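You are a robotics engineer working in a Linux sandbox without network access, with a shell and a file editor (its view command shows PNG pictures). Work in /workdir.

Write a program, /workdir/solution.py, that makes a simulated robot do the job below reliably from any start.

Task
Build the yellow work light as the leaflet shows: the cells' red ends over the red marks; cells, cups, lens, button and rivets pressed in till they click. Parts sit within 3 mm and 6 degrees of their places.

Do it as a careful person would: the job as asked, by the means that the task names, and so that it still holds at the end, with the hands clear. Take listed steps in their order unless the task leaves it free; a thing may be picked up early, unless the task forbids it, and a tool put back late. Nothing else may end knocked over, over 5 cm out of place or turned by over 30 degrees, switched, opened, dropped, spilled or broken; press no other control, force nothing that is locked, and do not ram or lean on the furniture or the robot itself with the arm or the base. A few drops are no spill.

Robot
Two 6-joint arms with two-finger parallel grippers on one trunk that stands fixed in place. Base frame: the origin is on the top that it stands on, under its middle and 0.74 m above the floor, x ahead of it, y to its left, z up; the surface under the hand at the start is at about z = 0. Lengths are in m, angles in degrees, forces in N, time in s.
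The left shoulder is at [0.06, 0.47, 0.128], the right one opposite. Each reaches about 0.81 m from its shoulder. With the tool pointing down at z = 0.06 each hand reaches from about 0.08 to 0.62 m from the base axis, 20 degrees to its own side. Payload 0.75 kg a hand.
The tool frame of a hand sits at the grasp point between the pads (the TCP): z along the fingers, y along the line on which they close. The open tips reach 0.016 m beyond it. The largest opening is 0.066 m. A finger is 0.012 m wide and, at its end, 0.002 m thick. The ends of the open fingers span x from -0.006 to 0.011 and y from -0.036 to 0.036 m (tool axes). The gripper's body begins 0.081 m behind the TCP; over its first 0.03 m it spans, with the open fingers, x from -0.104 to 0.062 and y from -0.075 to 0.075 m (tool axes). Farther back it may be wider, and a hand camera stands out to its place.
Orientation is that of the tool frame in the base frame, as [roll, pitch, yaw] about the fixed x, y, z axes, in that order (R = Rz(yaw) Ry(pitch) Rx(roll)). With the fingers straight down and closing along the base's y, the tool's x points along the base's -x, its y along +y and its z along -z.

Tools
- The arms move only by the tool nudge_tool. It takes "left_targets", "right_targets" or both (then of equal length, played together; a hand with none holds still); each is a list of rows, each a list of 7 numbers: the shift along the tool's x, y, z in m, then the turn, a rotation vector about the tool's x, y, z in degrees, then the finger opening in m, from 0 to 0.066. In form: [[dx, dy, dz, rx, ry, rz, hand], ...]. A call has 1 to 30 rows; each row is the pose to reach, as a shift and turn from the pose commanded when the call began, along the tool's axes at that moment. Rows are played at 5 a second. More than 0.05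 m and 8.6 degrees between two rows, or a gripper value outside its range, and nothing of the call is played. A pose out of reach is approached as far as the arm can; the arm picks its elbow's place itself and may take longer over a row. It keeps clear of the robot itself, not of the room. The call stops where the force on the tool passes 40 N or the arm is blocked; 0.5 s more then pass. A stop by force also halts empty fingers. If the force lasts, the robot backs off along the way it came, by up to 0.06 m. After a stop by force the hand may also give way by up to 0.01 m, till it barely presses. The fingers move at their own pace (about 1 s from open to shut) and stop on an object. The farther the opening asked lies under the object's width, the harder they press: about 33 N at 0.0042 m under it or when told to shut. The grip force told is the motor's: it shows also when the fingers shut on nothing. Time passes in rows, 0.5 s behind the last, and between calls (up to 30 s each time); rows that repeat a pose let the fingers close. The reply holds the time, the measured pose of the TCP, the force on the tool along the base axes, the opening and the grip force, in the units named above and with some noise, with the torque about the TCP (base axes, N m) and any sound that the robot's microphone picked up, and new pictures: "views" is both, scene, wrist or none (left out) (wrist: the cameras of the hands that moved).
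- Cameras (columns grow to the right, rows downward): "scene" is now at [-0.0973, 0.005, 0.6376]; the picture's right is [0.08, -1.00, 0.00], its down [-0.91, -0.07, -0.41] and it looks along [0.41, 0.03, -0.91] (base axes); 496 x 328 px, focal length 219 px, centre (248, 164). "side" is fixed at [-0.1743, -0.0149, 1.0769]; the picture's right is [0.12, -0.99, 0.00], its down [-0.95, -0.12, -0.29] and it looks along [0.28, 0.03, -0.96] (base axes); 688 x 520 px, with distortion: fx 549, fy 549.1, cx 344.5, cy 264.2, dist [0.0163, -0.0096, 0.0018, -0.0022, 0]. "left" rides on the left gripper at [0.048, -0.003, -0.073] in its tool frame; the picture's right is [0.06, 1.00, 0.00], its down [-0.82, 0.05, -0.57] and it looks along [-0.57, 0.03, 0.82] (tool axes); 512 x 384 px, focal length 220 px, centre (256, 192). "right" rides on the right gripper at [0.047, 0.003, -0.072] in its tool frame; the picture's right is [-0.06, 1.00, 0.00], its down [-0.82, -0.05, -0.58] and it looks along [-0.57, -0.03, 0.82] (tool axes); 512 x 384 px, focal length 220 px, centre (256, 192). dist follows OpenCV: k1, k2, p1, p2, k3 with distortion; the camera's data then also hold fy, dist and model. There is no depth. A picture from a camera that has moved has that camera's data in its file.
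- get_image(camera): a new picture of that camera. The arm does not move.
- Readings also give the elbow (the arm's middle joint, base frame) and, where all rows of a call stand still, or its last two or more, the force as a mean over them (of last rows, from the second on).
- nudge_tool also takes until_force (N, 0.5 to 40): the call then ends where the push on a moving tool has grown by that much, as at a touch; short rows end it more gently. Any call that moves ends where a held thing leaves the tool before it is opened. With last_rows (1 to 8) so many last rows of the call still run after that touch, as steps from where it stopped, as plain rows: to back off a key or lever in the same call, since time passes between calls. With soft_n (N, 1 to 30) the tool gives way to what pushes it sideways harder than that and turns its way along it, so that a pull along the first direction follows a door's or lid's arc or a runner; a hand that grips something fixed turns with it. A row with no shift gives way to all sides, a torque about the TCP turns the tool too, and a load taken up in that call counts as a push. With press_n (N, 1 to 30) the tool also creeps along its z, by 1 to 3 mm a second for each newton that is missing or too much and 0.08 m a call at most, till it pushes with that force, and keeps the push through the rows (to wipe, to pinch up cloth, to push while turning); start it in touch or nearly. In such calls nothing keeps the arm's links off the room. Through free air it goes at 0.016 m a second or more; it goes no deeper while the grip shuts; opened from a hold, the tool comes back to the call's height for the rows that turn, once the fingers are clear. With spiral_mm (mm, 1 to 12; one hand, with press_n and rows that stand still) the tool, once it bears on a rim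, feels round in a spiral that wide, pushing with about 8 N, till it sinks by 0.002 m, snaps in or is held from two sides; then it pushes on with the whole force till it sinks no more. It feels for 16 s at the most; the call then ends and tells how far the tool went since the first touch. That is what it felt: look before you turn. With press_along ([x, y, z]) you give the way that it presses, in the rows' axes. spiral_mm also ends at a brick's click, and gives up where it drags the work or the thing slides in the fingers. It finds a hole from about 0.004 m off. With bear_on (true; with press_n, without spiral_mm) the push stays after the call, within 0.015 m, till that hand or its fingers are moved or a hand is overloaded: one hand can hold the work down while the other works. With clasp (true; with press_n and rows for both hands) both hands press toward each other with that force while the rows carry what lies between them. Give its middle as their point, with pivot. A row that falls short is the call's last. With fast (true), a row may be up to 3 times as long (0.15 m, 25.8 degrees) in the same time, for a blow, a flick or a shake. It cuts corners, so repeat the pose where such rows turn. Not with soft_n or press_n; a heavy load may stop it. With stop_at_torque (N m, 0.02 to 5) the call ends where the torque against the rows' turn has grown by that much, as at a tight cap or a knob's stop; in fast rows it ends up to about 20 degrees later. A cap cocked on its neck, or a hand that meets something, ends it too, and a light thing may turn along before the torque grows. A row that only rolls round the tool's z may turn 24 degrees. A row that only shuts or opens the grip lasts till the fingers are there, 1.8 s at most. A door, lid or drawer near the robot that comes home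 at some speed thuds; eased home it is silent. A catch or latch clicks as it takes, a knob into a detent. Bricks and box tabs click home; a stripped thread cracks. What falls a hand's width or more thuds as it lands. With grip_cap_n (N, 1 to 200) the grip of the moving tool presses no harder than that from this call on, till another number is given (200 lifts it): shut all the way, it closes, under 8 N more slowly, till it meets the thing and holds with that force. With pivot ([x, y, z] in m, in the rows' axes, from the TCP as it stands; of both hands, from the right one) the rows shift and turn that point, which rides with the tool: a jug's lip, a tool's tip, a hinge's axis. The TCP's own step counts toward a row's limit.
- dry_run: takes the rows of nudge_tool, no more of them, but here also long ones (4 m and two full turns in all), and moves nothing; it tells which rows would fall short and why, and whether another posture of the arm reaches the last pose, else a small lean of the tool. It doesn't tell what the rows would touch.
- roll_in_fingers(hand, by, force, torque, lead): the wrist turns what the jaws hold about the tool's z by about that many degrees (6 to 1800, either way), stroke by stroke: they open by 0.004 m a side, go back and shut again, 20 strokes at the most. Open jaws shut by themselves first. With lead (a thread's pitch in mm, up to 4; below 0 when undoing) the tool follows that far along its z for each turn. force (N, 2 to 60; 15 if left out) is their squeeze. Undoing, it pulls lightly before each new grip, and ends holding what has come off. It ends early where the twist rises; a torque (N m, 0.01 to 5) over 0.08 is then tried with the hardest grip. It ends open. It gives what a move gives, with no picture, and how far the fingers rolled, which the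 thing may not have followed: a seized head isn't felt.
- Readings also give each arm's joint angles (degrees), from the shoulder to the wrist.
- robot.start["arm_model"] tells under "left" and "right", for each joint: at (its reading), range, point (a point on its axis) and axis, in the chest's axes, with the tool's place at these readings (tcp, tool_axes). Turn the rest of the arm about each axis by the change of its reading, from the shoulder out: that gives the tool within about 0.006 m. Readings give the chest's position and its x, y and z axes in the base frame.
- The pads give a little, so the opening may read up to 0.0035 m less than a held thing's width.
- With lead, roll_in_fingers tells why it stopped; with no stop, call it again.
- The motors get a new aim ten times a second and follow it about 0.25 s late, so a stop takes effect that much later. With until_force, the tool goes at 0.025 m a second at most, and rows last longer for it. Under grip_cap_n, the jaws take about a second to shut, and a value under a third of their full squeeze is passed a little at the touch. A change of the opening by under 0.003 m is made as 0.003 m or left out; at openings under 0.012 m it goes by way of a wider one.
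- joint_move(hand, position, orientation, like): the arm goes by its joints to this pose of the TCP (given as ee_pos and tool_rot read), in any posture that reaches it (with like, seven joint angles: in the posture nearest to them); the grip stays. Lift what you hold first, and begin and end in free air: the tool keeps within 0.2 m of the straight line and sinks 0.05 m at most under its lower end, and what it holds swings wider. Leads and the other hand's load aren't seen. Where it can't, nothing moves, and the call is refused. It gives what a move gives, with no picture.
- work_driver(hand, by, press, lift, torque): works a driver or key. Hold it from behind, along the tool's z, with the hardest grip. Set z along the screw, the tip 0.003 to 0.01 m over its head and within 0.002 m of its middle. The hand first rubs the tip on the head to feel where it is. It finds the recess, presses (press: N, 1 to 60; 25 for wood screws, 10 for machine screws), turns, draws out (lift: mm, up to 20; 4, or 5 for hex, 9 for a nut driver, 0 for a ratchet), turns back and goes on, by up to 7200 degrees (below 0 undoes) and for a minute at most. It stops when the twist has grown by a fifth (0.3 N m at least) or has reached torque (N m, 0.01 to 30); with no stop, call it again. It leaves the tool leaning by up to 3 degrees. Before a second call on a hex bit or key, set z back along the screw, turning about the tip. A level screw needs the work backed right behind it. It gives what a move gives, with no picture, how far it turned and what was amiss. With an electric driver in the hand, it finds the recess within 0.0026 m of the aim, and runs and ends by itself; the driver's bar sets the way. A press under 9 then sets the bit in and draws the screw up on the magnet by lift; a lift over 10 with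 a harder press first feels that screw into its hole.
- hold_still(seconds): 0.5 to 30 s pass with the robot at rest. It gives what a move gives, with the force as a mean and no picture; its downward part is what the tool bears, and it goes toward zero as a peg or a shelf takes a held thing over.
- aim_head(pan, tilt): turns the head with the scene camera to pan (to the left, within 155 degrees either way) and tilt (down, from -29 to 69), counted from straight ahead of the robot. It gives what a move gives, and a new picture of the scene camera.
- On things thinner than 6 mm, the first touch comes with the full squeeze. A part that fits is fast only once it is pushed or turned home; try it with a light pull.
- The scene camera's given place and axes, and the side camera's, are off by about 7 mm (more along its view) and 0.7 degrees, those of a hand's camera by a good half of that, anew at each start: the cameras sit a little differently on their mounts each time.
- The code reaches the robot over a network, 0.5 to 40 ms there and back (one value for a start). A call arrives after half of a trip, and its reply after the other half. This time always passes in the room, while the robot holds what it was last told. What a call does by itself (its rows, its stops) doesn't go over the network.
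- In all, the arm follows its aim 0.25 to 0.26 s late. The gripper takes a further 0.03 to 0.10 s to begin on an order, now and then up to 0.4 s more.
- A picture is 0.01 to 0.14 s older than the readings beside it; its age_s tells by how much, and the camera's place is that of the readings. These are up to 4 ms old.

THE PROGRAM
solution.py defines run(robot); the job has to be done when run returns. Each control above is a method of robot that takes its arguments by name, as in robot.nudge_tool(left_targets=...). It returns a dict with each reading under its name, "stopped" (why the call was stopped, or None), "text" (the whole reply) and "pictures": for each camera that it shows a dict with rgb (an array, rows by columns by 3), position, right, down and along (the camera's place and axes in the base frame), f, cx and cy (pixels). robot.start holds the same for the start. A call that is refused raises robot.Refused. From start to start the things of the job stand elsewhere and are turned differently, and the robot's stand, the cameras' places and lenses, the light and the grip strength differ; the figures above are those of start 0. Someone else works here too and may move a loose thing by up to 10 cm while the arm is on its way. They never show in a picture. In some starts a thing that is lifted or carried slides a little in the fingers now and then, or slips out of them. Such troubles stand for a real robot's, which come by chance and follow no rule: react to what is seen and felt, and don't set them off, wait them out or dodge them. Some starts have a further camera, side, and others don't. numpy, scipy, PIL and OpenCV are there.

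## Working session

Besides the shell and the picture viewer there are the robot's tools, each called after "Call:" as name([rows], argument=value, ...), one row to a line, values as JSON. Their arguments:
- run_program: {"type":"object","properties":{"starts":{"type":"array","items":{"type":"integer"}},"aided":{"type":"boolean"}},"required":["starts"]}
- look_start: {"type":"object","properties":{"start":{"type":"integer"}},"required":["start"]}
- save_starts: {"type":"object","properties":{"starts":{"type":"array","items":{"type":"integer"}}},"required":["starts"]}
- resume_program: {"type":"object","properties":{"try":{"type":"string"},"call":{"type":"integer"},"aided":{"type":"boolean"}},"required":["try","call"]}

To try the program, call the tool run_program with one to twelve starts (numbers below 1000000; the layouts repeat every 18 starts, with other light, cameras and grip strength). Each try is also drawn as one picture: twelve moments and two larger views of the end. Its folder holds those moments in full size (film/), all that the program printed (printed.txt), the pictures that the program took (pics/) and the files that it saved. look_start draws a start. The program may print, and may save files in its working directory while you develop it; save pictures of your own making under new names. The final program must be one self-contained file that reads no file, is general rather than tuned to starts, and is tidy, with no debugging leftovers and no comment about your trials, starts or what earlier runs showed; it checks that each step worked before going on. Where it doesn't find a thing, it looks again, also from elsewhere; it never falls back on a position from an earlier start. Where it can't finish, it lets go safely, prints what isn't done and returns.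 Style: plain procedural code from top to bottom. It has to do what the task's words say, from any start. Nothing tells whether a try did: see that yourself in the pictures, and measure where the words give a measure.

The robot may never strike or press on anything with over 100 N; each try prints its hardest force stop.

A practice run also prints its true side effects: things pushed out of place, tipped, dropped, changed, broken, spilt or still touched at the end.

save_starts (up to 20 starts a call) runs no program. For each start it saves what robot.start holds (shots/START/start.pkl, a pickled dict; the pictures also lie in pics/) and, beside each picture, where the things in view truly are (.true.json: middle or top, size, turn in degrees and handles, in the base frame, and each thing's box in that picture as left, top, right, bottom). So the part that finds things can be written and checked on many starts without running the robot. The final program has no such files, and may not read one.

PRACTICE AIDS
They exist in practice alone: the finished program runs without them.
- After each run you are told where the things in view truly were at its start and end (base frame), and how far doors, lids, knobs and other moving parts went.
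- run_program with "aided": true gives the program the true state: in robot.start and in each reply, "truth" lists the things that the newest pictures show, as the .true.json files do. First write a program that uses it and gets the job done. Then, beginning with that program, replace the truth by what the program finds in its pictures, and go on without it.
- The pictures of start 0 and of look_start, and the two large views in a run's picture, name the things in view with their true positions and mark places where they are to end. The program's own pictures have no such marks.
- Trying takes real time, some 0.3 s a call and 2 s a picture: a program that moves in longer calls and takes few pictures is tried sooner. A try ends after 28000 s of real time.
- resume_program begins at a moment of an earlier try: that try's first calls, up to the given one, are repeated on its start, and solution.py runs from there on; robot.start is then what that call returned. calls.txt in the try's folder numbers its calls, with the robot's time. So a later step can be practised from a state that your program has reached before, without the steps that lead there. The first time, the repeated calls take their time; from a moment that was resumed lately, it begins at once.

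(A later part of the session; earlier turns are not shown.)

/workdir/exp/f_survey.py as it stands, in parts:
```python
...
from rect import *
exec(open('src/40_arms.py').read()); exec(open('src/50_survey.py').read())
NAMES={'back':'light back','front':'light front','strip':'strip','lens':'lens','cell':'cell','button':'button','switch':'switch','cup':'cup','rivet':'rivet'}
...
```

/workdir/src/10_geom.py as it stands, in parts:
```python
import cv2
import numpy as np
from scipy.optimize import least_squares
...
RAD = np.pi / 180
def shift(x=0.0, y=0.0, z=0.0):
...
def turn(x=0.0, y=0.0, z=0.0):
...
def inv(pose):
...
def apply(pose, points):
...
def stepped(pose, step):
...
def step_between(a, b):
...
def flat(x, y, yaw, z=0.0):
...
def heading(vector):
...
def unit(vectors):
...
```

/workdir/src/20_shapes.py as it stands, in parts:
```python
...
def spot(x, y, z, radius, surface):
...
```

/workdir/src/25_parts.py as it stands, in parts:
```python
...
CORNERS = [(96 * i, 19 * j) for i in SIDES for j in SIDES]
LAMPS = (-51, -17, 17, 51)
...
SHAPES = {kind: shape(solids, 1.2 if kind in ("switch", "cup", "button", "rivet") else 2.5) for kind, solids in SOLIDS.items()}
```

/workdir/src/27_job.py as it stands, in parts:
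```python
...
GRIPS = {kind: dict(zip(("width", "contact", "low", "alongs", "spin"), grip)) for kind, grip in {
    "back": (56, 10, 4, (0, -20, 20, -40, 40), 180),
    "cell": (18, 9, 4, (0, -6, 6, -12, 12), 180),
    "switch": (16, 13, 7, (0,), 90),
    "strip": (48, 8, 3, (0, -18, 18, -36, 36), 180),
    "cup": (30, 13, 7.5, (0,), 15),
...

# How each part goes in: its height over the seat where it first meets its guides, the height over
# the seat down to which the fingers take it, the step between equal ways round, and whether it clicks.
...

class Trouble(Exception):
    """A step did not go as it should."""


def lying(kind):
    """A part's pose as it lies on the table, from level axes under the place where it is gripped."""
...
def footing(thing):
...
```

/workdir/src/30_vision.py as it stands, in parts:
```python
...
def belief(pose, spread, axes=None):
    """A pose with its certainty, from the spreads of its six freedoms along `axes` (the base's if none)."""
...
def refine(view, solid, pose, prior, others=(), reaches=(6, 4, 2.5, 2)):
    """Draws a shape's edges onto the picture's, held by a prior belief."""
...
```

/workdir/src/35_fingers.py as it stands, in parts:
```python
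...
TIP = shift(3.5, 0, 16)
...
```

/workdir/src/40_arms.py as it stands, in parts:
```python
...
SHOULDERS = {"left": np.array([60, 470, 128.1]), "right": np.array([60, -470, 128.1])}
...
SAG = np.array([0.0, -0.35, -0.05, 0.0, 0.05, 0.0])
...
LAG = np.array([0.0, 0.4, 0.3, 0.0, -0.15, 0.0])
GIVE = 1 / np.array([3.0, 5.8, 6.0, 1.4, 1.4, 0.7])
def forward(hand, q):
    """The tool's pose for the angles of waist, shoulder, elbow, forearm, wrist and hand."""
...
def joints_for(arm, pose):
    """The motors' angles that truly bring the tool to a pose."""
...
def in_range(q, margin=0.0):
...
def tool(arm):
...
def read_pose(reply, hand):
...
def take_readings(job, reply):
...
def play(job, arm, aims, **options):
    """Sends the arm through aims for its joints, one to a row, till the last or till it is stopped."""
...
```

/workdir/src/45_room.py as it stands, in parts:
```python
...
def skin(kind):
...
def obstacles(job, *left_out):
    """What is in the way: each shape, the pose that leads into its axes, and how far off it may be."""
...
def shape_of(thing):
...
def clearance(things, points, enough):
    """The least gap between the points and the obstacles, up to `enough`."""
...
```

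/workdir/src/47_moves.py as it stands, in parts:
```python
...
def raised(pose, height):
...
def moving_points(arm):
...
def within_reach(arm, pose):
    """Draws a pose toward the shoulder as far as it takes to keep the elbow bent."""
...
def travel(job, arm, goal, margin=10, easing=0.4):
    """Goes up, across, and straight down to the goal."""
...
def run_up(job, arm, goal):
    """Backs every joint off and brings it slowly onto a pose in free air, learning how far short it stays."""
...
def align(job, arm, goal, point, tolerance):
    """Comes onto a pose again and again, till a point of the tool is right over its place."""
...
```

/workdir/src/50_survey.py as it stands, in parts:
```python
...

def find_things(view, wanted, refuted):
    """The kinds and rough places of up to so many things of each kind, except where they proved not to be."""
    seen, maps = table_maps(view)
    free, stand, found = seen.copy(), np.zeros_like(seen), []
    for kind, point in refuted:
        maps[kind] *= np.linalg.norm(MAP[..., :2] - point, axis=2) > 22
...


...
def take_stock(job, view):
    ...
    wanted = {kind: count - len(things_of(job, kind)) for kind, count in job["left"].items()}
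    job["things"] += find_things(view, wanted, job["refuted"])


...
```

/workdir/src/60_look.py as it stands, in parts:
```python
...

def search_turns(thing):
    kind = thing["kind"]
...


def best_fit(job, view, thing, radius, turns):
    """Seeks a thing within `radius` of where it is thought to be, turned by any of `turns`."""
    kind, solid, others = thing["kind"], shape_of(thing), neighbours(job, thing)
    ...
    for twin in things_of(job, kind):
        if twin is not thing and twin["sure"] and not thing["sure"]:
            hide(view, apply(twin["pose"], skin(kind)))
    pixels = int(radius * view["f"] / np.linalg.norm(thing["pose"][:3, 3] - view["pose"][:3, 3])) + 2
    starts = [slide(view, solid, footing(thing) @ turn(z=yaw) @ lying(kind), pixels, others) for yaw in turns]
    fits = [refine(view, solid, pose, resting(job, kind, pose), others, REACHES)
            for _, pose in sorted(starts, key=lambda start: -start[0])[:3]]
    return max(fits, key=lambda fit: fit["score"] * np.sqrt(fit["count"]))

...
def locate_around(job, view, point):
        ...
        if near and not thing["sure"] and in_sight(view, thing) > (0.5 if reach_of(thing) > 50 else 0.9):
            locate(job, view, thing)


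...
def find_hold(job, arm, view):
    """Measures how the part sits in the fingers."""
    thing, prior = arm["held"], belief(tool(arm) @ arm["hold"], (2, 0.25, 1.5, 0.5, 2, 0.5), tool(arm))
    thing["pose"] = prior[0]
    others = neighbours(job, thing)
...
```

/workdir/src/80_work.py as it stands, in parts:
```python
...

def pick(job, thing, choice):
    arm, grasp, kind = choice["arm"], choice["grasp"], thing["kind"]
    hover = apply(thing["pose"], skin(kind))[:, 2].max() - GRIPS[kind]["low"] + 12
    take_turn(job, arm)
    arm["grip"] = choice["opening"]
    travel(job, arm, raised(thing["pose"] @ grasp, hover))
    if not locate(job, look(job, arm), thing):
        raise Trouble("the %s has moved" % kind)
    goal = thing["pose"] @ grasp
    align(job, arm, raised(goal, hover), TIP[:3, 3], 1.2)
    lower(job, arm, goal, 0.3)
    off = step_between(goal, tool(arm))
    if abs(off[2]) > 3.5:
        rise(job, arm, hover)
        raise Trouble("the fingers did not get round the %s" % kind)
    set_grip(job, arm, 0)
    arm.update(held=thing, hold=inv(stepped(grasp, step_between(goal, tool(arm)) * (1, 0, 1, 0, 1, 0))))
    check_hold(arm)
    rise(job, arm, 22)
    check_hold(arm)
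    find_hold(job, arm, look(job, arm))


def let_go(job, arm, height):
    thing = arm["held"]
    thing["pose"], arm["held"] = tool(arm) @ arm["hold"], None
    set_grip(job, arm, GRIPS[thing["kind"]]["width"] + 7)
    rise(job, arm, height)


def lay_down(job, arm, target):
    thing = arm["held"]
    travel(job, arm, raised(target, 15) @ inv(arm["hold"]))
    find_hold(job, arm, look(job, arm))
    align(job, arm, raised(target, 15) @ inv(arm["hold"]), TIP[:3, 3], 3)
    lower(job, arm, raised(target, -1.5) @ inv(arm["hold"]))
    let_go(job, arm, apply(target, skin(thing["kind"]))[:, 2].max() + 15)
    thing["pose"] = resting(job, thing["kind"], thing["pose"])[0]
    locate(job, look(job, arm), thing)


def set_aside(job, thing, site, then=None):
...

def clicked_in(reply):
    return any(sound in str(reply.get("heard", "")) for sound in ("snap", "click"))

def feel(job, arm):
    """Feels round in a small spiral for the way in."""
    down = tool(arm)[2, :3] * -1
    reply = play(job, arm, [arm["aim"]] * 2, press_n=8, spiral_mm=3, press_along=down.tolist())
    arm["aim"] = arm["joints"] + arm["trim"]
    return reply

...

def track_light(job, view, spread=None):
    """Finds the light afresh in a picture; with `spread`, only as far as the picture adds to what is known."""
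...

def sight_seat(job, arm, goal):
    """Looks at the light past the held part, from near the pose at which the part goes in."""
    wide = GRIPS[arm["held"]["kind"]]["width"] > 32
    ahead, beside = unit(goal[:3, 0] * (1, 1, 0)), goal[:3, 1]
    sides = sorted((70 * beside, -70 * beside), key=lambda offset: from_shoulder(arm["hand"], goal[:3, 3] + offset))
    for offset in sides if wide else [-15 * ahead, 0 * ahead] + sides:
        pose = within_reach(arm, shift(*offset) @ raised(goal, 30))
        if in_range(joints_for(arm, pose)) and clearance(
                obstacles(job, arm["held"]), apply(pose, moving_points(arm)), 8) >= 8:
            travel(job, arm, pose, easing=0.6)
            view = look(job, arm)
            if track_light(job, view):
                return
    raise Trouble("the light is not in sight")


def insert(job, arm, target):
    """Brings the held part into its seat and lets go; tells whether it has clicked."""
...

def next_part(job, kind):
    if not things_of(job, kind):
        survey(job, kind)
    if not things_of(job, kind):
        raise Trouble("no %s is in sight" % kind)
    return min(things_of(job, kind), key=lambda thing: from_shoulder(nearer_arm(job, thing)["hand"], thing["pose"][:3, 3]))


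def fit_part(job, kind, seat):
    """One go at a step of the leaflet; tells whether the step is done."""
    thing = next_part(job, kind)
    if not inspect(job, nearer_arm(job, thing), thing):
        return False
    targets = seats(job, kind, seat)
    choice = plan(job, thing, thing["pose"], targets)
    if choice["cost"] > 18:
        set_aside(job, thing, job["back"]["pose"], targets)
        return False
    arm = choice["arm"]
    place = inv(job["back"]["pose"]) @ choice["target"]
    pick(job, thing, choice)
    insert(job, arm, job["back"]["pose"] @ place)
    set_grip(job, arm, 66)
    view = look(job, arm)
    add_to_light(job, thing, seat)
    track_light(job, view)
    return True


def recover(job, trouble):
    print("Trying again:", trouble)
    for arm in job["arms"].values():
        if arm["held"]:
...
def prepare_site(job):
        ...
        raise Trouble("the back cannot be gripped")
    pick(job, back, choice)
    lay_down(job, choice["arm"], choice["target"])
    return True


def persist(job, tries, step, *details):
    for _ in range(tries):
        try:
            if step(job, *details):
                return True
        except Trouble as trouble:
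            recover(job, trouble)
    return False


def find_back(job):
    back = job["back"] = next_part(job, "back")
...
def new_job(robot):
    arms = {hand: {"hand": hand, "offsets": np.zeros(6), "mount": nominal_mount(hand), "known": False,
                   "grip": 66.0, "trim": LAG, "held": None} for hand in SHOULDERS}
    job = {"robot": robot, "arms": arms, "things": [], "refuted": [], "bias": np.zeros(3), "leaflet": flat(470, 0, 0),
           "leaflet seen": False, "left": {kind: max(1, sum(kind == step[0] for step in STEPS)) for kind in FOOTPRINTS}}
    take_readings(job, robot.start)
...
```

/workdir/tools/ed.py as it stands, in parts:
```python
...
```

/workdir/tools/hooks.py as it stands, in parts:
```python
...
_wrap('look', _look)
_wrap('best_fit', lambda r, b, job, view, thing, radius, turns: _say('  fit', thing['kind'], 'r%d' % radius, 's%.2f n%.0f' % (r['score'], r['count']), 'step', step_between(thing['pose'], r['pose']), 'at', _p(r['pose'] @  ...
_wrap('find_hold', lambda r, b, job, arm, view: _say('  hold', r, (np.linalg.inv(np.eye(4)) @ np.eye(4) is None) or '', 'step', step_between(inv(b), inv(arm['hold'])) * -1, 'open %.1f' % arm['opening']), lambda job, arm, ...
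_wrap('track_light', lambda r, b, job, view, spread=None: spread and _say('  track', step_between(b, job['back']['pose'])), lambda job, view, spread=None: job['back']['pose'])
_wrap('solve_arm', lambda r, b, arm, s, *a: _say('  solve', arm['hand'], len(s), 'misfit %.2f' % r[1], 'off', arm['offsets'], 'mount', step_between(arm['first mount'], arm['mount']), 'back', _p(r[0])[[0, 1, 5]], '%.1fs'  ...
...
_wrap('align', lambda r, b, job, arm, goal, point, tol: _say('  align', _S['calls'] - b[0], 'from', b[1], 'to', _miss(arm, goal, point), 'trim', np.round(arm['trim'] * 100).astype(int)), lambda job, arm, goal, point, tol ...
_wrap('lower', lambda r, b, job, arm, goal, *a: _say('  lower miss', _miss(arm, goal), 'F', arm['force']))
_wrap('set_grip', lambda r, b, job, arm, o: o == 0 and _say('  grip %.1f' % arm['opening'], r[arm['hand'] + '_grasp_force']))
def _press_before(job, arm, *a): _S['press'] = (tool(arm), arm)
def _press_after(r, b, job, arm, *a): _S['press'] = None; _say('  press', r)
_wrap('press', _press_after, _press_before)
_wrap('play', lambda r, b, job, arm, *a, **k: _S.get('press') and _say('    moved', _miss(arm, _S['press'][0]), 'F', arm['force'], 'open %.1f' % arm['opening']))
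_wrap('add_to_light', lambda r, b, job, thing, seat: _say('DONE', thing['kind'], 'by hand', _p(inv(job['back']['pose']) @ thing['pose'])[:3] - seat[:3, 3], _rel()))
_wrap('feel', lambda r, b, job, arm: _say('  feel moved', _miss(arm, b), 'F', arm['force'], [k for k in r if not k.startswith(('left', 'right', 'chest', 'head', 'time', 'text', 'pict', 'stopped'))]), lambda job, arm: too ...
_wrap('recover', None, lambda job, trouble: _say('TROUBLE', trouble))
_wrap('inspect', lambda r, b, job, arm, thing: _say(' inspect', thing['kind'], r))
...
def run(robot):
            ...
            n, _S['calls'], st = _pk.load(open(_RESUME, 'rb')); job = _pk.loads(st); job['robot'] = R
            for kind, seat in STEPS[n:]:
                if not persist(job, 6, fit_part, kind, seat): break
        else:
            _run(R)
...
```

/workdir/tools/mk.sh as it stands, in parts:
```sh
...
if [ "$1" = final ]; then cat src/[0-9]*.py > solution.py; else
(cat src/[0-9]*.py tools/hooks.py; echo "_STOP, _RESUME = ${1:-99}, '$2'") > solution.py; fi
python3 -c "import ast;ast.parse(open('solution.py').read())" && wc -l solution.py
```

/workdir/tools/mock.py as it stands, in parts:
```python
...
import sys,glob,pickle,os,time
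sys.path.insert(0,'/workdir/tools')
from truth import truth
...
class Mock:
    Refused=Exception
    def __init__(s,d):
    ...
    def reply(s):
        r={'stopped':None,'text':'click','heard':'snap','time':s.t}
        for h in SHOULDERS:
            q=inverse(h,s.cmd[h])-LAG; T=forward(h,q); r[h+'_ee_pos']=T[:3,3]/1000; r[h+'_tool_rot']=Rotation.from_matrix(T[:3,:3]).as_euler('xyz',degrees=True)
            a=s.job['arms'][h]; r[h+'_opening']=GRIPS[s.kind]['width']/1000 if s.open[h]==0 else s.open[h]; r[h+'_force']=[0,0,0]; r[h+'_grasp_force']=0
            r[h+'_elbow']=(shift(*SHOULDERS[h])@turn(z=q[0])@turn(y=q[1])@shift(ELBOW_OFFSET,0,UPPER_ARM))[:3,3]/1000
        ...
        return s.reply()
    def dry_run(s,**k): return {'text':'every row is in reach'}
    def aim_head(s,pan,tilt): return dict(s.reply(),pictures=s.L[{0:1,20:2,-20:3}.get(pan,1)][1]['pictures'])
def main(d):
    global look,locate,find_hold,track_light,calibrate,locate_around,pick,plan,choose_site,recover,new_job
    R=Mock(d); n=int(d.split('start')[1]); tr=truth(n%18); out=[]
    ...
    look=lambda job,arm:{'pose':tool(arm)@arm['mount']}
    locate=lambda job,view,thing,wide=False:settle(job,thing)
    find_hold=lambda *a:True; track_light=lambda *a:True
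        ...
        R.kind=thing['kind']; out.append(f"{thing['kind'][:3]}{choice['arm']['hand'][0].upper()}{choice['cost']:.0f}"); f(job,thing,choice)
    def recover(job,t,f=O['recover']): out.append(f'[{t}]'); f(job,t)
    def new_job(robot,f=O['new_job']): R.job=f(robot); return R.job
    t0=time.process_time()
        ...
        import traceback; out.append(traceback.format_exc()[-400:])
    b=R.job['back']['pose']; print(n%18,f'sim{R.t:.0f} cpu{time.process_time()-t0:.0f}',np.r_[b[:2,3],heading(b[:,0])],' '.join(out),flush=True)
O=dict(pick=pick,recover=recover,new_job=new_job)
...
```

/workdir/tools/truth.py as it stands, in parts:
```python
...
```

```bash
cd /workdir && python3 - <<'EOF'
import sys; sys.path.insert(0,'/workdir/tools')
from ed import *
s=open('src/27_job.py').read()
a=s.index('# How each part goes in'); b=s.index('class Trouble')
s=s[:a]+'''# How each part goes in. The heights over its seat: where it first meets its guides, where it is
# surely between them, and down to which the fingers take it. Then the step between equal ways
# round, and whether it clicks.
FITS = {kind: dict(zip(("entry", "snug", "release", "spin", "clicks"), fit)) for kind, fit in {
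    "cell": (14.3, 9, 0, 360, True),
    "switch": (3.7, 1.8, 0, 180, False),
    "strip": (6.5, 2, 0, 360, False),
    "cup": (3.5, 2, 0, 15, True),
    "front": (30.6, 2.5, 0, 360, False),
    "lens": (3, 2, 0, 180, True),
    "button": (8, 5, 0, 15, True),
    "rivet": (14, 8, 4, 15, True),
}.items()}

# The leaflet's steps, with each part's seat in the axes of the light's back.
STEPS = ([("cell", shift(x, 0, 13) @ turn(y=90)) for x in (-59, 14)]
         + [("switch", shift(74, 0, 21.8)), ("strip", shift(-17, 0, 18.7))]
         + [("cup", shift(x - 17, 0, 27.5)) for x in LAMPS]
         + [("front", shift(0, 0, 13.7)), ("lens", shift(-17, 0, 44.7)), ("button", shift(74, 0, 40))]
         + [("rivet", shift(x, y, 33.7)) for x, y in CORNERS])


'''+s[b:]
open('src/27_job.py','w').write(s)

sub('50_survey.py','''def find_things(view, wanted, refuted):
    """The kinds and rough places of up to so many things of each kind, except where they proved not to be."""
    seen, maps = table_maps(view)
    free, stand, found = seen.copy(), np.zeros_like(seen), []
''','''def find_things(view, wanted, refuted, stands):
    """The kinds and rough places of up to so many things of each kind, except where they proved not to be."""
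    seen, maps = table_maps(view)
    free, stand, found = seen.copy(), np.zeros_like(seen), []
    for known in stands:
        stand = patch(*apply(inv(known["pose"]), MAP).transpose(2, 0, 1)[:2], 192, 92)
''')
sub('50_survey.py','''find_things(view, wanted, job["refuted"])''','''find_things(view, wanted, job["refuted"], things_of(job, "stand"))''')

fn('60_look.py','resting','''
def on_light(job, kind, pose):
    x, y, z = apply(inv(job["back"]["pose"]), pose[:3, 3])
    return kind not in ("back", "stand") and job["back"]["sure"] and abs(x) < 105 and abs(y) < 28 and z > 8


def resting(job, kind, pose):
    """The belief that a thing rests on the table, the stand or the light, about where the pose puts it."""
    if on_light(job, kind, pose):
        return belief(pose, (6, 6, 3, 3, 3, 5 if len(SHAPES[kind]["boxes"]) else 0.1), pose)
    foot = pose @ inv(lying(kind))
    gap = min([np.linalg.norm(np.maximum(abs(apply(inv(stand["pose"]), foot[:3, 3])[:2]) - (90, 40), 0))
               for stand in things_of(job, "stand") if kind != "stand"], default=99)
    leaning = kind == "cell" and gap < 33
    level = flat(foot[0, 3], foot[1, 3], heading(foot[:, 0]), 6 if gap == 0 else 2 * leaning)
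    spread = (20, 20, 2.5 if gap < 10 or leaning else 1, 0.5, 8 if leaning else 0.5, 0.1 if kind in ROUND else 15)
    return belief(level @ lying(kind), spread, level)
''')
fn('60_look.py','search_turns','''
def search_turns(job, thing, radius):
    """By which angles a thing may be turned from how it is thought to lie."""
    kind = thing["kind"]
    if kind in ROUND or radius < 20 or on_light(job, kind, thing["pose"]):
        return (0,)
    circle = 180 if kind in ("switch", "lens") else 360
    if radius > 50 or kind in ("switch", "rivet"):
        return range(0, circle, 6 if reach_of(thing) > 50 else 15)
    return [flip + yaw for flip in range(0, 180 if thing["sure"] else circle, 180) for yaw in (0, -4, 4, -8, 8)]
''')
sub('60_look.py','''def best_fit(job, view, thing, radius, turns):
    """Seeks a thing within `radius` of where it is thought to be, turned by any of `turns`."""''','''def best_fit(job, view, thing, radius):
    """Seeks a thing within `radius` of where it is thought to be."""''')
sub('60_look.py','''twin["sure"] and not thing["sure"]:''','''twin["sure"] and (radius > 50 or not thing["sure"]):''')
sub('60_look.py','''pixels, others) for yaw in turns]
    fits = [refine(view, solid, pose, resting''','''pixels, others)
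              for yaw in search_turns(job, thing, radius)]
    fits = [refine(view, solid, pose, resting''')
fn('60_look.py','locate','''
def locate(job, view, thing, radius):
    """Sets a thing's pose from a picture, and tells whether it was found there."""
    fit = best_fit(job, view, thing, radius)
    found = fit["score"] > (0.48 if reach_of(thing) > 30 else 0.55) and fit["count"] > 9
    if found:
        thing.update(pose=fit["pose"], sure=True)
    return found
''')
sub('60_look.py','''            locate(job, view, thing)
''','''            locate(job, view, thing, 28)
''')
fn('60_look.py','inspect','''
def seek(job, arm, thing):
    """Looks closely at a thing and at what lies round it, and from farther off if it is not where it was."""
    take_turn(job, arm)
    for distance, radius in ((165, 28), (215, 28), (255, 110))[:3 if thing["sure"] else 2]:
        view = look_at(job, arm, thing, distance + reach_of(thing) / 5)
        found = locate(job, view, thing, radius)
        locate_around(job, view, thing["pose"][:3, 3])
        if found:
            return radius < 50 or locate(job, look_at(job, arm, thing, 165 + reach_of(thing) / 5), thing, 28)
    return False


def inspect(job, arm, thing):
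    """Makes sure of a loose thing. One that is not there is forgotten."""
    found = seek(job, arm, thing)
    if not found:
        forget(job, thing)
        job["refuted"].append((thing["kind"], footing(thing)[:2, 3]))
    return found
''')
sub('60_look.py','''    thing, prior = arm["held"], belief(tool(arm) @ arm["hold"], (2, 0.25, 1.5, 0.5, 2, 0.5), tool(arm))
''','''    thing, prior = arm["held"], belief(tool(arm) @ arm["hold"], (2, 0.25, 1.5, 0.5, 2, 0.5), tool(arm))
''')

fn('80_work.py','pick','''
def pick(job, thing, choice):
    arm, grasp, kind = choice["arm"], choice["grasp"], thing["kind"]
    hover = apply(thing["pose"], skin(kind))[:, 2].max() - apply(thing["pose"] @ grasp, TIP[:3, 3])[2] + 10
    take_turn(job, arm)
    arm["grip"] = choice["opening"]
    travel(job, arm, raised(thing["pose"] @ grasp, hover + 8))
    run_up(job, arm, raised(thing["pose"] @ grasp, hover))
    if not locate(job, look(job, arm), thing, 9):
        raise Trouble("the %s has moved" % kind)
    goal = thing["pose"] @ grasp
    align(job, arm, raised(goal, hover), TIP[:3, 3], 1.3)
    sink(job, arm, goal)
    if height_over(arm, goal) > 3:
        rise(job, arm, hover)
        raise Trouble("the fingers did not get round the %s" % kind)
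    set_grip(job, arm, 0)
    arm.update(held=thing, hold=inv(stepped(grasp, step_between(goal, tool(arm)) * (1, 0, 1, 0, 1, 0))))
    if not on_light(job, kind, thing["pose"]):
        thing["home"] = thing["pose"]
    check_hold(arm)
    rise(job, arm, 22)
    check_hold(arm)
    find_hold(job, arm, look(job, arm))
''')
fn('80_work.py','let_go','''
def let_go(job, arm, height):
    thing = arm["held"]
    thing["pose"], arm["held"] = tool(arm) @ arm["hold"], None
    set_grip(job, arm, GRIPS[thing["kind"]]["width"] + 7)
    rise(job, arm, height)
    set_grip(job, arm, 66)
''')
fn('80_work.py','lay_down','''
def lay_down(job, arm, target):
    thing = arm["held"]
    travel(job, arm, raised(target, 20) @ inv(arm["hold"]))
    find_hold(job, arm, look(job, arm))
    run_up(job, arm, raised(target, 10) @ inv(arm["hold"]))
    sink(job, arm, raised(target, -2) @ inv(arm["hold"]))
    let_go(job, arm, apply(target, skin(thing["kind"]))[:, 2].max() + 20)
    thing["pose"] = resting(job, thing["kind"], thing["pose"])[0]
    locate(job, look(job, arm), thing, 12)
''')
fn('80_work.py','clicked_in','''
def put_back(job, arm):
    """Lays the held part where it came from, or on another free spot."""
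    thing = arm["held"]
    around, opening = obstacles(job, thing), GRIPS[thing["kind"]]["width"] + 7
    for spots in chain([[thing["home"]]], islice(free_spots(job, thing, job["back"]["pose"]), 10)):
        costs = [pose_cost(arm, spot @ inv(arm["hold"]), opening, around, 45) for spot in spots]
        if min(costs) < np.inf:
            return lay_down(job, arm, spots[np.argmin(costs)])
    raise Trouble("there is no room for the %s" % thing["kind"])
''')
fn('80_work.py','feel','''
def feel(job, arm):
    """Feels round in a small spiral for the way in."""
    play(job, arm, [arm["aim"]] * 2, press_n=6, spiral_mm=3, press_along=(-tool(arm)[2, :3]).tolist())
    arm.update(aim=arm["joints"], adrift=True)
''')
fn('80_work.py','press','''
def press(job, arm, point, forces):
    """Bears straight down on a point, harder and harder, till something clicks."""
    aim, q, local = arm["joints"] + arm["trim"], arm["joints"] + arm["offsets"], apply(inv(tool(arm)), point)
    levers = np.array([point[2] - apply(forward(arm["hand"], q + step), local)[2] for step in np.eye(6) * 0.01]) / (10 * RAD)
    clicks = job["clicks"]
    for force in forces:
        reply = play(job, arm, [aim + GIVE * levers * (force - less) for less in (3, 0, 0)])
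        if job["clicks"] > clicks or reply["stopped"]:
            break
    play(job, arm, [(arm["aim"] + arm["joints"] + arm["trim"]) / 2, arm["joints"] + SAG])
''')
fn('80_work.py','track_light','''
def track_light(job, view):
    """Corrects the light's pose as far as a picture adds to what is known."""
    back = job["back"]
    fit = refine(view, shape_of(back), back["pose"], belief(back["pose"], (1, 1, 1, 0.3, 0.3, 0.3)), neighbours(job, back), (4, 3, 2.5, 2))
    if fit["score"] > 0.4 and fit["count"] > 15:
        back["pose"] = fit["pose"]
''')
fn('80_work.py','sight_seat','''
def sight_seat(job, arm, goal):
    """Looks at the light past the held part, from near the pose at which the part goes in."""
    back, wide = job["back"], GRIPS[arm["held"]["kind"]]["width"] > 32
    ahead, beside = unit(goal[:3, 0] * (1, 1, 0)), goal[:3, 1]
    sides = sorted((70 * beside, -70 * beside), key=lambda offset: from_shoulder(arm["hand"], goal[:3, 3] + offset))
    for offset in sides if wide else [-15 * ahead, 0 * ahead] + sides:
        pose = within_reach(arm, shift(*offset) @ raised(goal, 30))
        if in_range(joints_for(arm, pose)) and clearance(
                obstacles(job, arm["held"]), apply(pose, moving_points(arm)), 8) >= 8:
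            travel(job, arm, pose, easing=0.6)
            view = look(job, arm)
            if locate(job, view, back, 10) or locate(job, view, back, 28):
                return
    job["light lost"] = True
    raise Trouble("the light is not where it was")
''')
fn('80_work.py','insert','''
def insert(job, arm, place):
    """Brings the held part between its guides, presses it if it is to click, and lets go."""
    back, kind, clicks = job["back"], arm["held"]["kind"], job["clicks"]
    fit = FITS[kind]
    hover = fit["entry"] - fit["release"] + 5

    def goal(height, aside=(0, 0)):
        return back["pose"] @ shift(*aside, height) @ place @ inv(arm["hold"])

    def snug():
        return job["clicks"] > clicks or height_over(arm, goal(-fit["release"])) < fit["snug"]

    for attempt, aside in enumerate(ASIDES):
        sight_seat(job, arm, goal(hover))
        travel(job, arm, goal(hover + 8), 4)
        run_up(job, arm, goal(hover))
        view = look(job, arm)
        find_hold(job, arm, view)
        track_light(job, view)
        align(job, arm, goal(hover, aside), arm["hold"][:3, 3], 0.6)
        sink(job, arm, goal(0 if fit["release"] else -2, aside))
        check_hold(arm)
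        if not snug() and attempt % 2:
            feel(job, arm)
        if fit["clicks"] and not fit["release"] and job["clicks"] == clicks and (snug() or attempt > 2):
            press(job, arm, (tool(arm) @ arm["hold"])[:3, 3], (10, 17, 24, 31))
        if snug():
            return let_go(job, arm, 45)
        rise(job, arm, 10 - height_over(arm, goal(hover)))
    raise Trouble("the %s does not go in" % kind)


def tamp(job, thing):
    """Presses a part that stands in its guides with the fingertips."""
    kind, back = thing["kind"], job["back"]
    top = apply(inv(back["pose"]), thing["pose"][:3, 3] * (1, 1, 0) + (0, 0, apply(thing["pose"], skin(kind))[:, 2].max()))
    opening, around = 27 if kind == "cup" else 0, obstacles(job, thing)
    choices = [(arm, shift(*top) @ turn(z=yaw) @ turn(y=180 - lean) @ inv(TIP), lean)
               for arm in job["arms"].values() for yaw in range(0, 360, 30) for lean in (0, 12, -12, 24)]
    costs = [pose_cost(arm, back["pose"] @ place, opening, around, 40) + abs(lean) / 4
             + np.linalg.norm(step_between(tool(arm), back["pose"] @ place)) / 150 for arm, place, lean in choices]
    if min(costs) == np.inf:
        raise Trouble("the %s cannot be pressed" % kind)
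    arm, place, _ = choices[np.argmin(costs)]
    take_turn(job, arm)
    arm["grip"] = opening
    travel(job, arm, raised(back["pose"] @ place, 22))
    locate(job, look(job, arm), back, 10)
    run_up(job, arm, raised(back["pose"] @ place, 8))
    align(job, arm, raised(back["pose"] @ place, 8), TIP[:3, 3], 1.2)
    clicks = job["clicks"]
    sink(job, arm, raised(back["pose"] @ place, -10))
    if job["clicks"] == clicks:
        press(job, arm, apply(tool(arm), TIP[:3, 3]), (12, 19, 26, 33, 50))
    rise(job, arm, 45)
    set_grip(job, arm, 66)
''')
fn('80_work.py','next_part','''
def next_part(job, kind):
    if not things_of(job, kind):
        survey(job, kind)
    if not things_of(job, kind):
        job["refuted"] = []
        raise Trouble("no %s is in sight" % kind)
    return min(things_of(job, kind), key=lambda thing: -1 if thing.get("tried") else from_shoulder(
        nearer_arm(job, thing)["hand"], thing["pose"][:3, 3]))


def lies_home(job, view, thing, seat):
    """Whether a picture leaves no doubt that a part lies level and down on its seat."""
    if not locate(job, view, thing, 6):
        return True
    off = step_between(job["back"]["pose"] @ seat, thing["pose"])
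    return off[2] < 2.8 and (inv(job["back"]["pose"]) @ thing["pose"])[2, 2] > np.cos(3.5 * RAD)
''')
fn('80_work.py','fit_part','''
def fit_part(job, kind, seat):
    """One go at a step of the leaflet; tells whether the step is done."""
    thing = next_part(job, kind)
    if not inspect(job, nearer_arm(job, thing), thing):
        return False
    targets = seats(job, kind, seat)
    choice = plan(job, thing, thing["pose"], targets)
    if choice["cost"] > 18:
        set_aside(job, thing, job["back"]["pose"], targets)
        return False
    arm, place = choice["arm"], inv(job["back"]["pose"]) @ choice["target"]
    pick(job, thing, choice)
    clicks, thing["tried"] = job["clicks"], True
    insert(job, arm, place)
    view = look(job, arm)
    track_light(job, view)
    if FITS[kind]["clicks"] and job["clicks"] == clicks:
        tamp(job, thing)
    done = job["clicks"] > clicks if FITS[kind]["clicks"] else lies_home(job, view, thing, seat)
    if done:
        add_to_light(job, thing, seat)
    return done
''')
fn('80_work.py','recover','''
def recover(job):
    """Frees the hands after a trouble, and finds the light again if it was lost."""
    for arm in job["arms"].values():
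        thing = arm["held"]
        if thing and not holding(arm):
            thing.update(pose=resting(job, thing["kind"], tool(arm) @ arm["hold"])[0], sure=False)
            arm["held"] = None
            rise(job, arm, 35)
        if arm["held"]:
            put_back(job, arm)
        elif arm["grip"] < 66:
            rise(job, arm, 20)
            set_grip(job, arm, 66)
    if job["light lost"]:
        job["light lost"] = not seek(job, nearer_arm(job, job["back"]), job["back"])
''')
fn('80_work.py','persist','''
def persist(job, tries, step, *details):
    for _ in range(tries):
        try:
            recover(job)
            if step(job, *details):
                return True
        except Trouble as trouble:
            print("Trying again:", trouble)
    return False
''')
sub('80_work.py','''def pick(job''','''ASIDES = [(0, 0), (0, 0), (0, 0), (1, 0.7), (-1, -0.7), (-1, 0.7), (1, -0.7)]


def pick(job''')
sub('80_work.py','''"grip": 66.0, "trim": LAG, "held": None} for hand in SHOULDERS}''','''"grip": 66.0, "adrift": True, "held": None} for hand in SHOULDERS}''')
sub('80_work.py','''           "leaflet seen": False, ''','''           "leaflet seen": False, "light lost": False, "clicks": 0,
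           ''')
sub('80_work.py','''    pick(job, back, choice)
    lay_down(job, choice["arm"], choice["target"])
''','''    job["light lost"] = True
    pick(job, back, choice)
    lay_down(job, choice["arm"], choice["target"])
    job["light lost"] = False
''')
sub('10_geom.py','import cv2\n','from itertools import chain, islice\n\nimport cv2\n')
open('src/90_run.py','w').write('''

def clear_hands(job):
    for arm in job["arms"].values():
        park(job, arm)
    return True


def build(job, steps):
    """Works through the leaflet's steps, and gives those that are left."""
    while steps and persist(job, 7, fit_part, *steps[0]):
        steps = steps[1:]
    return steps


def run(robot):
    job = new_job(robot)
    ready = persist(job, 4, find_back) and persist(job, 16, prepare_site) and persist(job, 3, ready_arms)
    left = build(job, STEPS) if ready else STEPS
    persist(job, 3, clear_hands)
    print("Not done: " + ", ".join(kind for kind, _ in left) if left else "The work light is built.")
''')

# hooks
sub('tools/hooks.py',"lambda r, b, job, view, thing, radius, turns:","lambda r, b, job, view, thing, radius:")
sub('tools/hooks.py',"""_wrap('track_light', lambda r, b, job, view, spread=None: spread and _say('  track', step_between(b, job['back']['pose'])), lambda job, view, spread=None: job['back']['pose'])""","""_wrap('track_light', lambda r, b, job, view: _say('  track', step_between(b, job['back']['pose'])), lambda job, view: job['back']['pose'])""")
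sub('tools/hooks.py',"""_wrap('lower', lambda r, b, job, arm, goal, *a: _say('  lower miss', _miss(arm, goal), 'F', arm['force']))""","""def _sink_before(job, arm, goal): _S['sink'] = (goal, [])
def _sink_after(r, b, job, arm, goal): _say('  sink', ' '.join(_S['sink'][1]), 'miss', _miss(arm, goal)); _S['sink'] = None
_wrap('sink', _sink_after, _sink_before)
_wrap('play', lambda r, b, job, arm, *a, **k: _S.get('sink') and _S['sink'][1].append('%.1f,%.1f,%.1f/%.0f' % (*_miss(arm, _S['sink'][0])[:3], arm['force'][2])))
_wrap('reset_aim', lambda r, b, job, arm: _say('  reset', arm['hand'], np.round((arm['aim'] - arm['joints']) * 100).astype(int)))""")
sub('tools/hooks.py',"""r[arm['hand'] + '_grasp_force']))""","""_S['last'][arm['hand'] + '_grasp_force']))""")
sub('tools/hooks.py',"""def _press_before(job, arm, *a): _S['press'] = (tool(arm), arm)
def _press_after(r, b, job, arm, *a): _S['press'] = None; _say('  press', r)
""","""def _press_before(job, arm, *a): _S['sink'] = (tool(arm), [])
def _press_after(r, b, job, arm, *a): _say('  press', ' '.join(_S['sink'][1])); _S['sink'] = None
""")
sub('tools/hooks.py',"""_wrap('play', lambda r, b, job, arm, *a, **k: _S.get('press') and _say('    moved', _miss(arm, _S['press'][0]), 'F', arm['force'], 'open %.1f' % arm['opening']))
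""","")
sub('tools/hooks.py',""", [k for k in r if not k.startswith(('left', 'right', 'chest', 'head', 'time', 'text', 'pict', 'stopped'))]), lambda""","""), lambda""")
sub('tools/hooks.py',"""_wrap('recover', None, lambda job, trouble: _say('TROUBLE', trouble))""","""_print = print
def print(*a):
    if str(a[0]).startswith(('Trying', 'Not done', 'The work')): _say('TROUBLE' if a[0].startswith('Try') else 'RESULT', *a)
    _print(*a)
_wrap('tamp', None, lambda job, thing: _say(' tamp', _rel()))""")
sub('tools/hooks.py',"""            for kind, seat in STEPS[n:]:
                if not persist(job, 6, fit_part, kind, seat): break
""","""            job.setdefault('clicks', 0); job.setdefault('light lost', False); take_readings(job, robot.start)
            for arm in job['arms'].values(): arm['adrift'] = True
            build(job, STEPS[n:]); persist(job, 3, clear_hands)
""")
sub('tools/mock.py',"""            a=s.job['arms'][h];""","""            r[h+'_joint angles']=[0]*7;""")
sub('tools/mock.py',"""r={'stopped':None,'text':'click','heard':'snap','time':s.t}""","""r={'stopped':None,'text':'click','heard':'snap' if sys._getframe(3).f_back.f_code.co_name=='press' else None,'time':s.t}""")
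sub('tools/mock.py',"""    def dry_run""","""    def joint_move(s,hand,position,orientation,like): s.cmd[hand]=read_pose({hand+'_ee_pos':position,hand+'_tool_rot':orientation},hand); return s.reply()
    def dry_run""")
sub('tools/mock.py',"""    Refused=Exception""","""    class Refused(Exception): pass""")
sub('tools/mock.py',"locate=lambda job,view,thing,wide=False:","locate=lambda job,view,thing,radius:")
sub('tools/mock.py',"""    def recover(job,t,f=O['recover']): out.append(f'[{t}]'); f(job,t)
""","""    globals()['print']=lambda *a,**k: out.append('['+' '.join(map(str,a))+']')
""")
sub('tools/mock.py',"""b=R.job['back']['pose']; print(""","""b=R.job['back']['pose']; __builtins__.print(""")
sub('tools/mock.py',"plan,choose_site,recover,new_job","plan,choose_site,new_job")
EOF
export OMP_NUM_THREADS=1; (python3 tools/mock.py 5 0 & python3 tools/mock.py 14 1; wait) 2>&1 | cut -c1-700
```

```text
5 sim743 cpu15 [ 226.  -24. -150.] views49 bacL1 views50 celL2 celL2 swiL9 strR1 cupR0 cupR0 cupR1 cupR3 froR1 lenL8 butL4 rivL10 rivL12 rivL9 rivR12 [The work light is built.]
14 sim808 cpu23 [238.  36. 165.] views56 bacL1 views37 celL2 celL2 swiR1 strL2 cupR1 cupR1 cupR1 cupR1 froR1 lenR8 butL5 rivL15 rivL2 rivR16 rivL9 rivL2 rivL9 [The work light is built.]
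0 sim823 cpu45 [238. -36.  15.] views42 bacR1 views37 celL2 celL2 swiL1 strR3 cupR1 cupR1 cupR1 cupR1 froR2 lenL8 butL4 rivL6 rivR10 rivL16 [Trying again: the rivet cannot be gripped] rivL18 rivL10 rivL10 [The work light is built.]
1 sim609 cpu174 [154.  60. -75.] views56 bacR2 views53 celL3 celL2 swiL5 strR2 cupR2 cupR1 cupR1 cupR1 froR1 lenL8 butR6 rivL10 [Trying again: the rivet cannot be gripped] [Trying again: the rivet cannot be gripped] [Trying again: the rivet cannot be gripped] [Trying again: the rivet cannot be gripped] [Trying again: the rivet cannot be gripped] [Trying again: the rivet cannot be gripped] [Trying again: the rivet cannot be gripped] [Not done: rivet, rivet, rivet]
```

```bash
cd /workdir && tools/mk.sh && (OMP_NUM_THREADS=1 nohup nice python3 tools/mock.py 2 3 4 6 7 8 9 10 11 12 13 15 16 17 > /tmp/mock.txt 2>&1 &) 
```

```text
1862 solution.py
```

Call:
run_program(starts=[23,18,35,32], aided=true)

```text
start 23: the program ran to its end; ended at 1384 s after 784 calls; force stops 0; side effects: wl rivet1 is still touched; picture: runs/016_start23/film.png
truly, at the start (base frame, m): work light back middle [0.293, 0.061, 0.022], turned -94.0 degrees; switch board middle [0.197, 0.463, 0.012], turned -99.0 degrees; lamp strip middle [0.147, 0.064, 0.006], turned -96.0 degrees; work light front middle [0.389, -0.186, 0.017], turned -103.0 degrees; lithium cell middle [0.208, 0.153, 0.009], turned -89.0 degrees; lithium cell middle [0.377, 0.212, 0.009], turned -35.0 degrees; beam cup middle [0.182, -0.161, 0.008], turned -24.0 degrees; beam cup middle [0.518, -0.264, 0.008], turned -129.0 degrees; beam cup middle [0.208, -0.295, 0.008], turned 109.0 degrees; beam cup middle [0.283, -0.097, 0.008], turned -121.0 degrees; bar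 lens middle [0.4, 0.021, 0.006], turned 54.0 degrees; rubber button middle [0.474, 0.35, 0.009], turned 174.0 degrees; push rivet middle [0.085, 0.093, 0.006], turned 127.0 degrees; push rivet middle [0.423, 0.142, 0.006], turned -15.0 degrees; push rivet middle [0.441, 0.21, 0.006], turned -60.0 degrees; push rivet middle [0.121, 0.277, 0.006], turned -104.0 degrees
truly, at the end (base frame, m): work light back middle [0.225, -0.024, 0.022], turned -150.0 degrees; switch board middle [0.161, -0.062, 0.034], turned 30.0 degrees; lamp strip middle [0.24, -0.016, 0.025], turned -150.0 degrees; work light front middle [0.226, -0.025, 0.031], turned -150.0 degrees; lithium cell middle [0.277, 0.005, 0.014], turned -150.0 degrees; lithium cell middle [0.213, -0.031, 0.013], turned -150.0 degrees; beam cup middle [0.255, -0.008, 0.036], turned -55.0 degrees; beam cup middle [0.196, -0.041, 0.036], turned 156.0 degrees; beam cup middle [0.284, 0.009, 0.036], turned 96.0 degrees; beam cup middle [0.225, -0.024, 0.036], turned -136.0 degrees; bar lens middle [0.24, -0.016, 0.051], turned -150.0 degrees; rubber button middle [0.161, -0.062, 0.049], turned 39.0 degrees; push rivet middle [0.318, 0.007, 0.046], turned 47.0 degrees; push rivet middle [0.18, -0.076, 0.097], turned 154.0 degrees; push rivet middle [0.133, -0.056, 0.046], turned 61.0 degrees; push rivet middle [0.299, 0.04, 0.046], turned 60.0 degrees
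Trying again: stopped in row 7 (left hand): the held thing left the tool; the commanded pose is now the measured one
784  1384 CRASH ^^^^^
  File "solution.py", line 1746, in build
    while steps and persist(job, 7, fit_part, *steps[0]):
                    ~~~~~~~^^^^^^^^^^^^^^^^^^^^^^^^^^^^^
  File "solution.py", line 1701, in persist
    if step(job, *details):
       ~~~~^^^^^^^^^^^^^^^
  File "solution.py", line 1788, in g
    t = _time.process_time(); r = f(*a, **k); _S['dt'] = _time.process_time() - t
                                  ~^^^^^^^^^
  File "solution.py", line 1644, in fit_part
    insert(job, arm, place)
    ~~~~~~^^^^^^^^^^^^^^^^^
  File "solution.py", line 1570, in insert
    rise(job, arm, 10 - height_over(arm, goal(hover)))
    ~~~~^^^^^^^^^^^^^^^^^^^^^^^^^^^^^^^^^^^^^^^^^^^^^^
  File "solution.py", line 849, in rise
    line += SAG + SLACK / 2 * np.clip((line[1] - line[0]) / 0.2, -1, 1)
                                       ~~~~^^^
IndexError: index 1 is out of bounds for axis 0 with size 0

784  1384 END cpu 40

start 18: the program ran to its end; ended at 650 s after 348 calls; force stops 1, the hardest at 40 N; side effects: none; picture: runs/016_start18/film.png
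truly, at the start (base frame, m): work light back middle [0.325, -0.036, 0.022], turned -90.0 degrees; switch board middle [0.17, 0.152, 0.012], turned -168.0 degrees; lamp strip middle [0.297, -0.383, 0.006], turned 84.0 degrees; work light front middle [0.378, -0.296, 0.017], turned -93.0 degrees; lithium cell middle [0.161, 0.041, 0.009], turned -40.0 degrees; lithium cell middle [0.086, 0.139, 0.009], turned 151.0 degrees; beam cup middle [0.428, -0.112, 0.008], turned -114.0 degrees; beam cup middle [0.475, -0.358, 0.008], turned -175.0 degrees; beam cup middle [0.193, -0.353, 0.008], turned 179.0 degrees; beam cup middle [0.051, -0.259, 0.008], turned -10.0 degrees; bar lens middle [0.432, 0.115, 0.006], turned 61.0 degrees; rubber button middle [0.384, 0.225, 0.009], turned 130.0 degrees; push rivet middle [0.086, 0.344, 0.006], turned 54.0 degrees; push rivet middle [0.336, 0.332, 0.006], turned -4.0 degrees; push rivet middle [0.316, 0.141, 0.006], turned -115.0 degrees; push rivet middle [0.328, 0.151, 0.006], turned 24.0 degrees
truly, at the end (base frame, m): work light back middle [0.243, -0.046, 0.022], turned 16.0 degrees; switch board middle [0.314, -0.025, 0.034], turned -164.0 degrees; lamp strip middle [0.226, -0.05, 0.025], turned 16.0 degrees; work light front middle [0.378, -0.296, 0.017], turned -93.0 degrees; lithium cell middle [0.256, -0.042, 0.013], turned 16.0 degrees; lithium cell middle [0.186, -0.062, 0.014], turned 16.0 degrees; beam cup middle [0.428, -0.112, 0.008], turned -114.0 degrees; beam cup middle [0.475, -0.358, 0.008], turned -175.0 degrees; beam cup middle [0.177, -0.064, 0.036], turned -29.0 degrees; beam cup middle [0.209, -0.055, 0.037], turned 53.0 degrees; bar lens middle [0.432, 0.115, 0.006], turned 61.0 degrees; rubber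 button middle [0.384, 0.225, 0.009], turned 130.0 degrees; push rivet middle [0.086, 0.344, 0.006], turned 54.0 degrees; push rivet middle [0.336, 0.332, 0.006], turned -4.0 degrees; push rivet middle [0.316, 0.141, 0.006], turned -115.0 degrees; push rivet middle [0.328, 0.151, 0.006], turned 24.0 degrees
Trying again: the cup has moved
Trying again: the cup has moved
Trying again: the cup has moved
Trying again: the cup has moved
Trying again: the cup has moved
Trying again: the cup has moved
Not done: cup, cup, cup, front, lens, button, rivet, rivet, rivet, rivet
348   650 END cpu 23

start 35: the program ran to its end; ended at 1408 s after 834 calls; force stops 6, the hardest at 45 N; side effects: none; picture: runs/016_start35/film.png
truly, at the start (base frame, m): work light back middle [0.279, -0.048, 0.022], turned 85.0 degrees; switch board middle [0.361, 0.227, 0.012], turned 62.0 degrees; lamp strip middle [0.114, -0.25, 0.006], turned 2.0 degrees; work light front middle [0.421, -0.332, 0.017], turned 3.0 degrees; lithium cell middle [0.071, 0.325, 0.009], turned 39.0 degrees; lithium cell middle [0.491, 0.301, 0.009], turned -162.0 degrees; beam cup middle [0.366, -0.23, 0.008], turned -142.0 degrees; beam cup middle [0.253, 0.111, 0.008], turned 29.0 degrees; beam cup middle [0.365, -0.019, 0.008], turned -176.0 degrees; beam cup middle [0.298, -0.204, 0.008], turned 1.0 degrees; bar lens middle [0.423, 0.105, 0.006], turned -68.0 degrees; push rivet middle [0.346, 0.101, 0.006], turned 20.0 degrees; push rivet middle [0.334, 0.324, 0.006], turned 91.0 degrees; push rivet middle [0.144, 0.077, 0.006], turned 43.0 degrees; push rivet middle [0.129, 0.178, 0.006], turned 125.0 degrees; leaflet middle [0.59, 0.009, 0.133], turned -89.0 degrees
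truly, at the end (base frame, m): work light back middle [0.217, -0.025, 0.022], turned -150.0 degrees; switch board middle [0.153, -0.062, 0.034], turned 30.0 degrees; lamp strip middle [0.232, -0.016, 0.025], turned -150.0 degrees; work light front middle [0.217, -0.024, 0.031], turned -150.0 degrees; lithium cell middle [0.268, 0.005, 0.014], turned -150.0 degrees; lithium cell middle [0.205, -0.032, 0.014], turned -150.0 degrees; beam cup middle [0.247, -0.007, 0.036], turned -142.0 degrees; beam cup middle [0.217, -0.025, 0.036], turned -30.0 degrees; beam cup middle [0.188, -0.042, 0.036], turned -26.0 degrees; beam cup middle [0.276, 0.01, 0.036], turned -13.0 degrees; bar lens middle [0.243, -0.008, 0.052], turned 30.0 degrees; push rivet middle [0.346, 0.101, 0.006], turned 20.0 degrees; push rivet middle [0.334, 0.324, 0.006], turned 91.0 degrees; push rivet middle [0.144, 0.077, 0.006], turned 43.0 degrees; push rivet middle [0.129, 0.178, 0.006], turned 125.0 degrees; parts stand middle [0.248, 0.26, 0.011], turned -90.0 degrees
Trying again: the cell has moved
Trying again: the lens does not go in
Not done: lens, button, rivet, rivet, rivet, rivet
834  1408 END cpu 35

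start 32: the program ran to its end; ended at 392 s after 198 calls; force stops 0; side effects: none; picture: runs/016_start32/film.png
truly, at the start (base frame, m): work light back middle [0.18, 0.036, 0.022], turned 156.0 degrees; switch board middle [0.434, -0.072, 0.012], turned -84.0 degrees; lamp strip middle [0.067, -0.089, 0.006], turned -175.0 degrees; work light front middle [0.434, -0.365, 0.017], turned -1.0 degrees; lithium cell middle [0.218, 0.43, 0.009], turned -155.0 degrees; lithium cell middle [0.059, 0.191, 0.009], turned -63.0 degrees; beam cup middle [0.268, -0.31, 0.008], turned 106.0 degrees; beam cup middle [0.188, -0.111, 0.008], turned -28.0 degrees; beam cup middle [0.267, -0.228, 0.008], turned 152.0 degrees; beam cup middle [0.213, -0.351, 0.008], turned 17.0 degrees; bar lens middle [0.329, -0.146, 0.006], turned 179.0 degrees; rubber button middle [0.276, 0.157, 0.009], turned -123.0 degrees; push rivet middle [0.323, 0.136, 0.006], turned 13.0 degrees; push rivet middle [0.191, 0.224, 0.012], turned -94.0 degrees; push rivet middle [0.417, 0.05, 0.006], turned 28.0 degrees; push rivet middle [0.396, 0.265, 0.006], turned 124.0 degrees
truly, at the end (base frame, m): work light back middle [0.152, 0.088, 0.022], turned 171.0 degrees; switch board middle [0.172, 0.045, 0.01], turned -124.0 degrees; lamp strip middle [0.067, -0.089, 0.006], turned -175.0 degrees; work light front middle [0.434, -0.365, 0.017], turned -1.0 degrees; lithium cell middle [0.21, 0.08, 0.014], turned 172.0 degrees; lithium cell middle [0.138, 0.09, 0.014], turned 171.0 degrees; beam cup middle [0.268, -0.31, 0.008], turned 106.0 degrees; beam cup middle [0.188, -0.111, 0.008], turned -28.0 degrees; beam cup middle [0.267, -0.228, 0.008], turned 152.0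 degrees; beam cup middle [0.213, -0.351, 0.008], turned 17.0 degrees; bar lens middle [0.329, -0.146, 0.006], turned 179.0 degrees; rubber button middle [0.276, 0.157, 0.009], turned -123.0 degrees; push rivet middle [0.323, 0.136, 0.006], turned 13.0 degrees; push rivet middle [0.191, 0.224, 0.012], turned -94.0 degrees; parts stand middle [0.23, 0.283, 0.011], turned -96.0 degrees; key torch middle [0.334, -0.74, 0.011], turned 71.0 degrees
Trying again: stopped in row 14 (right hand): the held thing left the tool; the commanded pose is now the measured one
Not done: switch, strip, cup, cup, cup, cup, front, lens, button, rivet, rivet, rivet, rivet
198   392 END cpu 22
```

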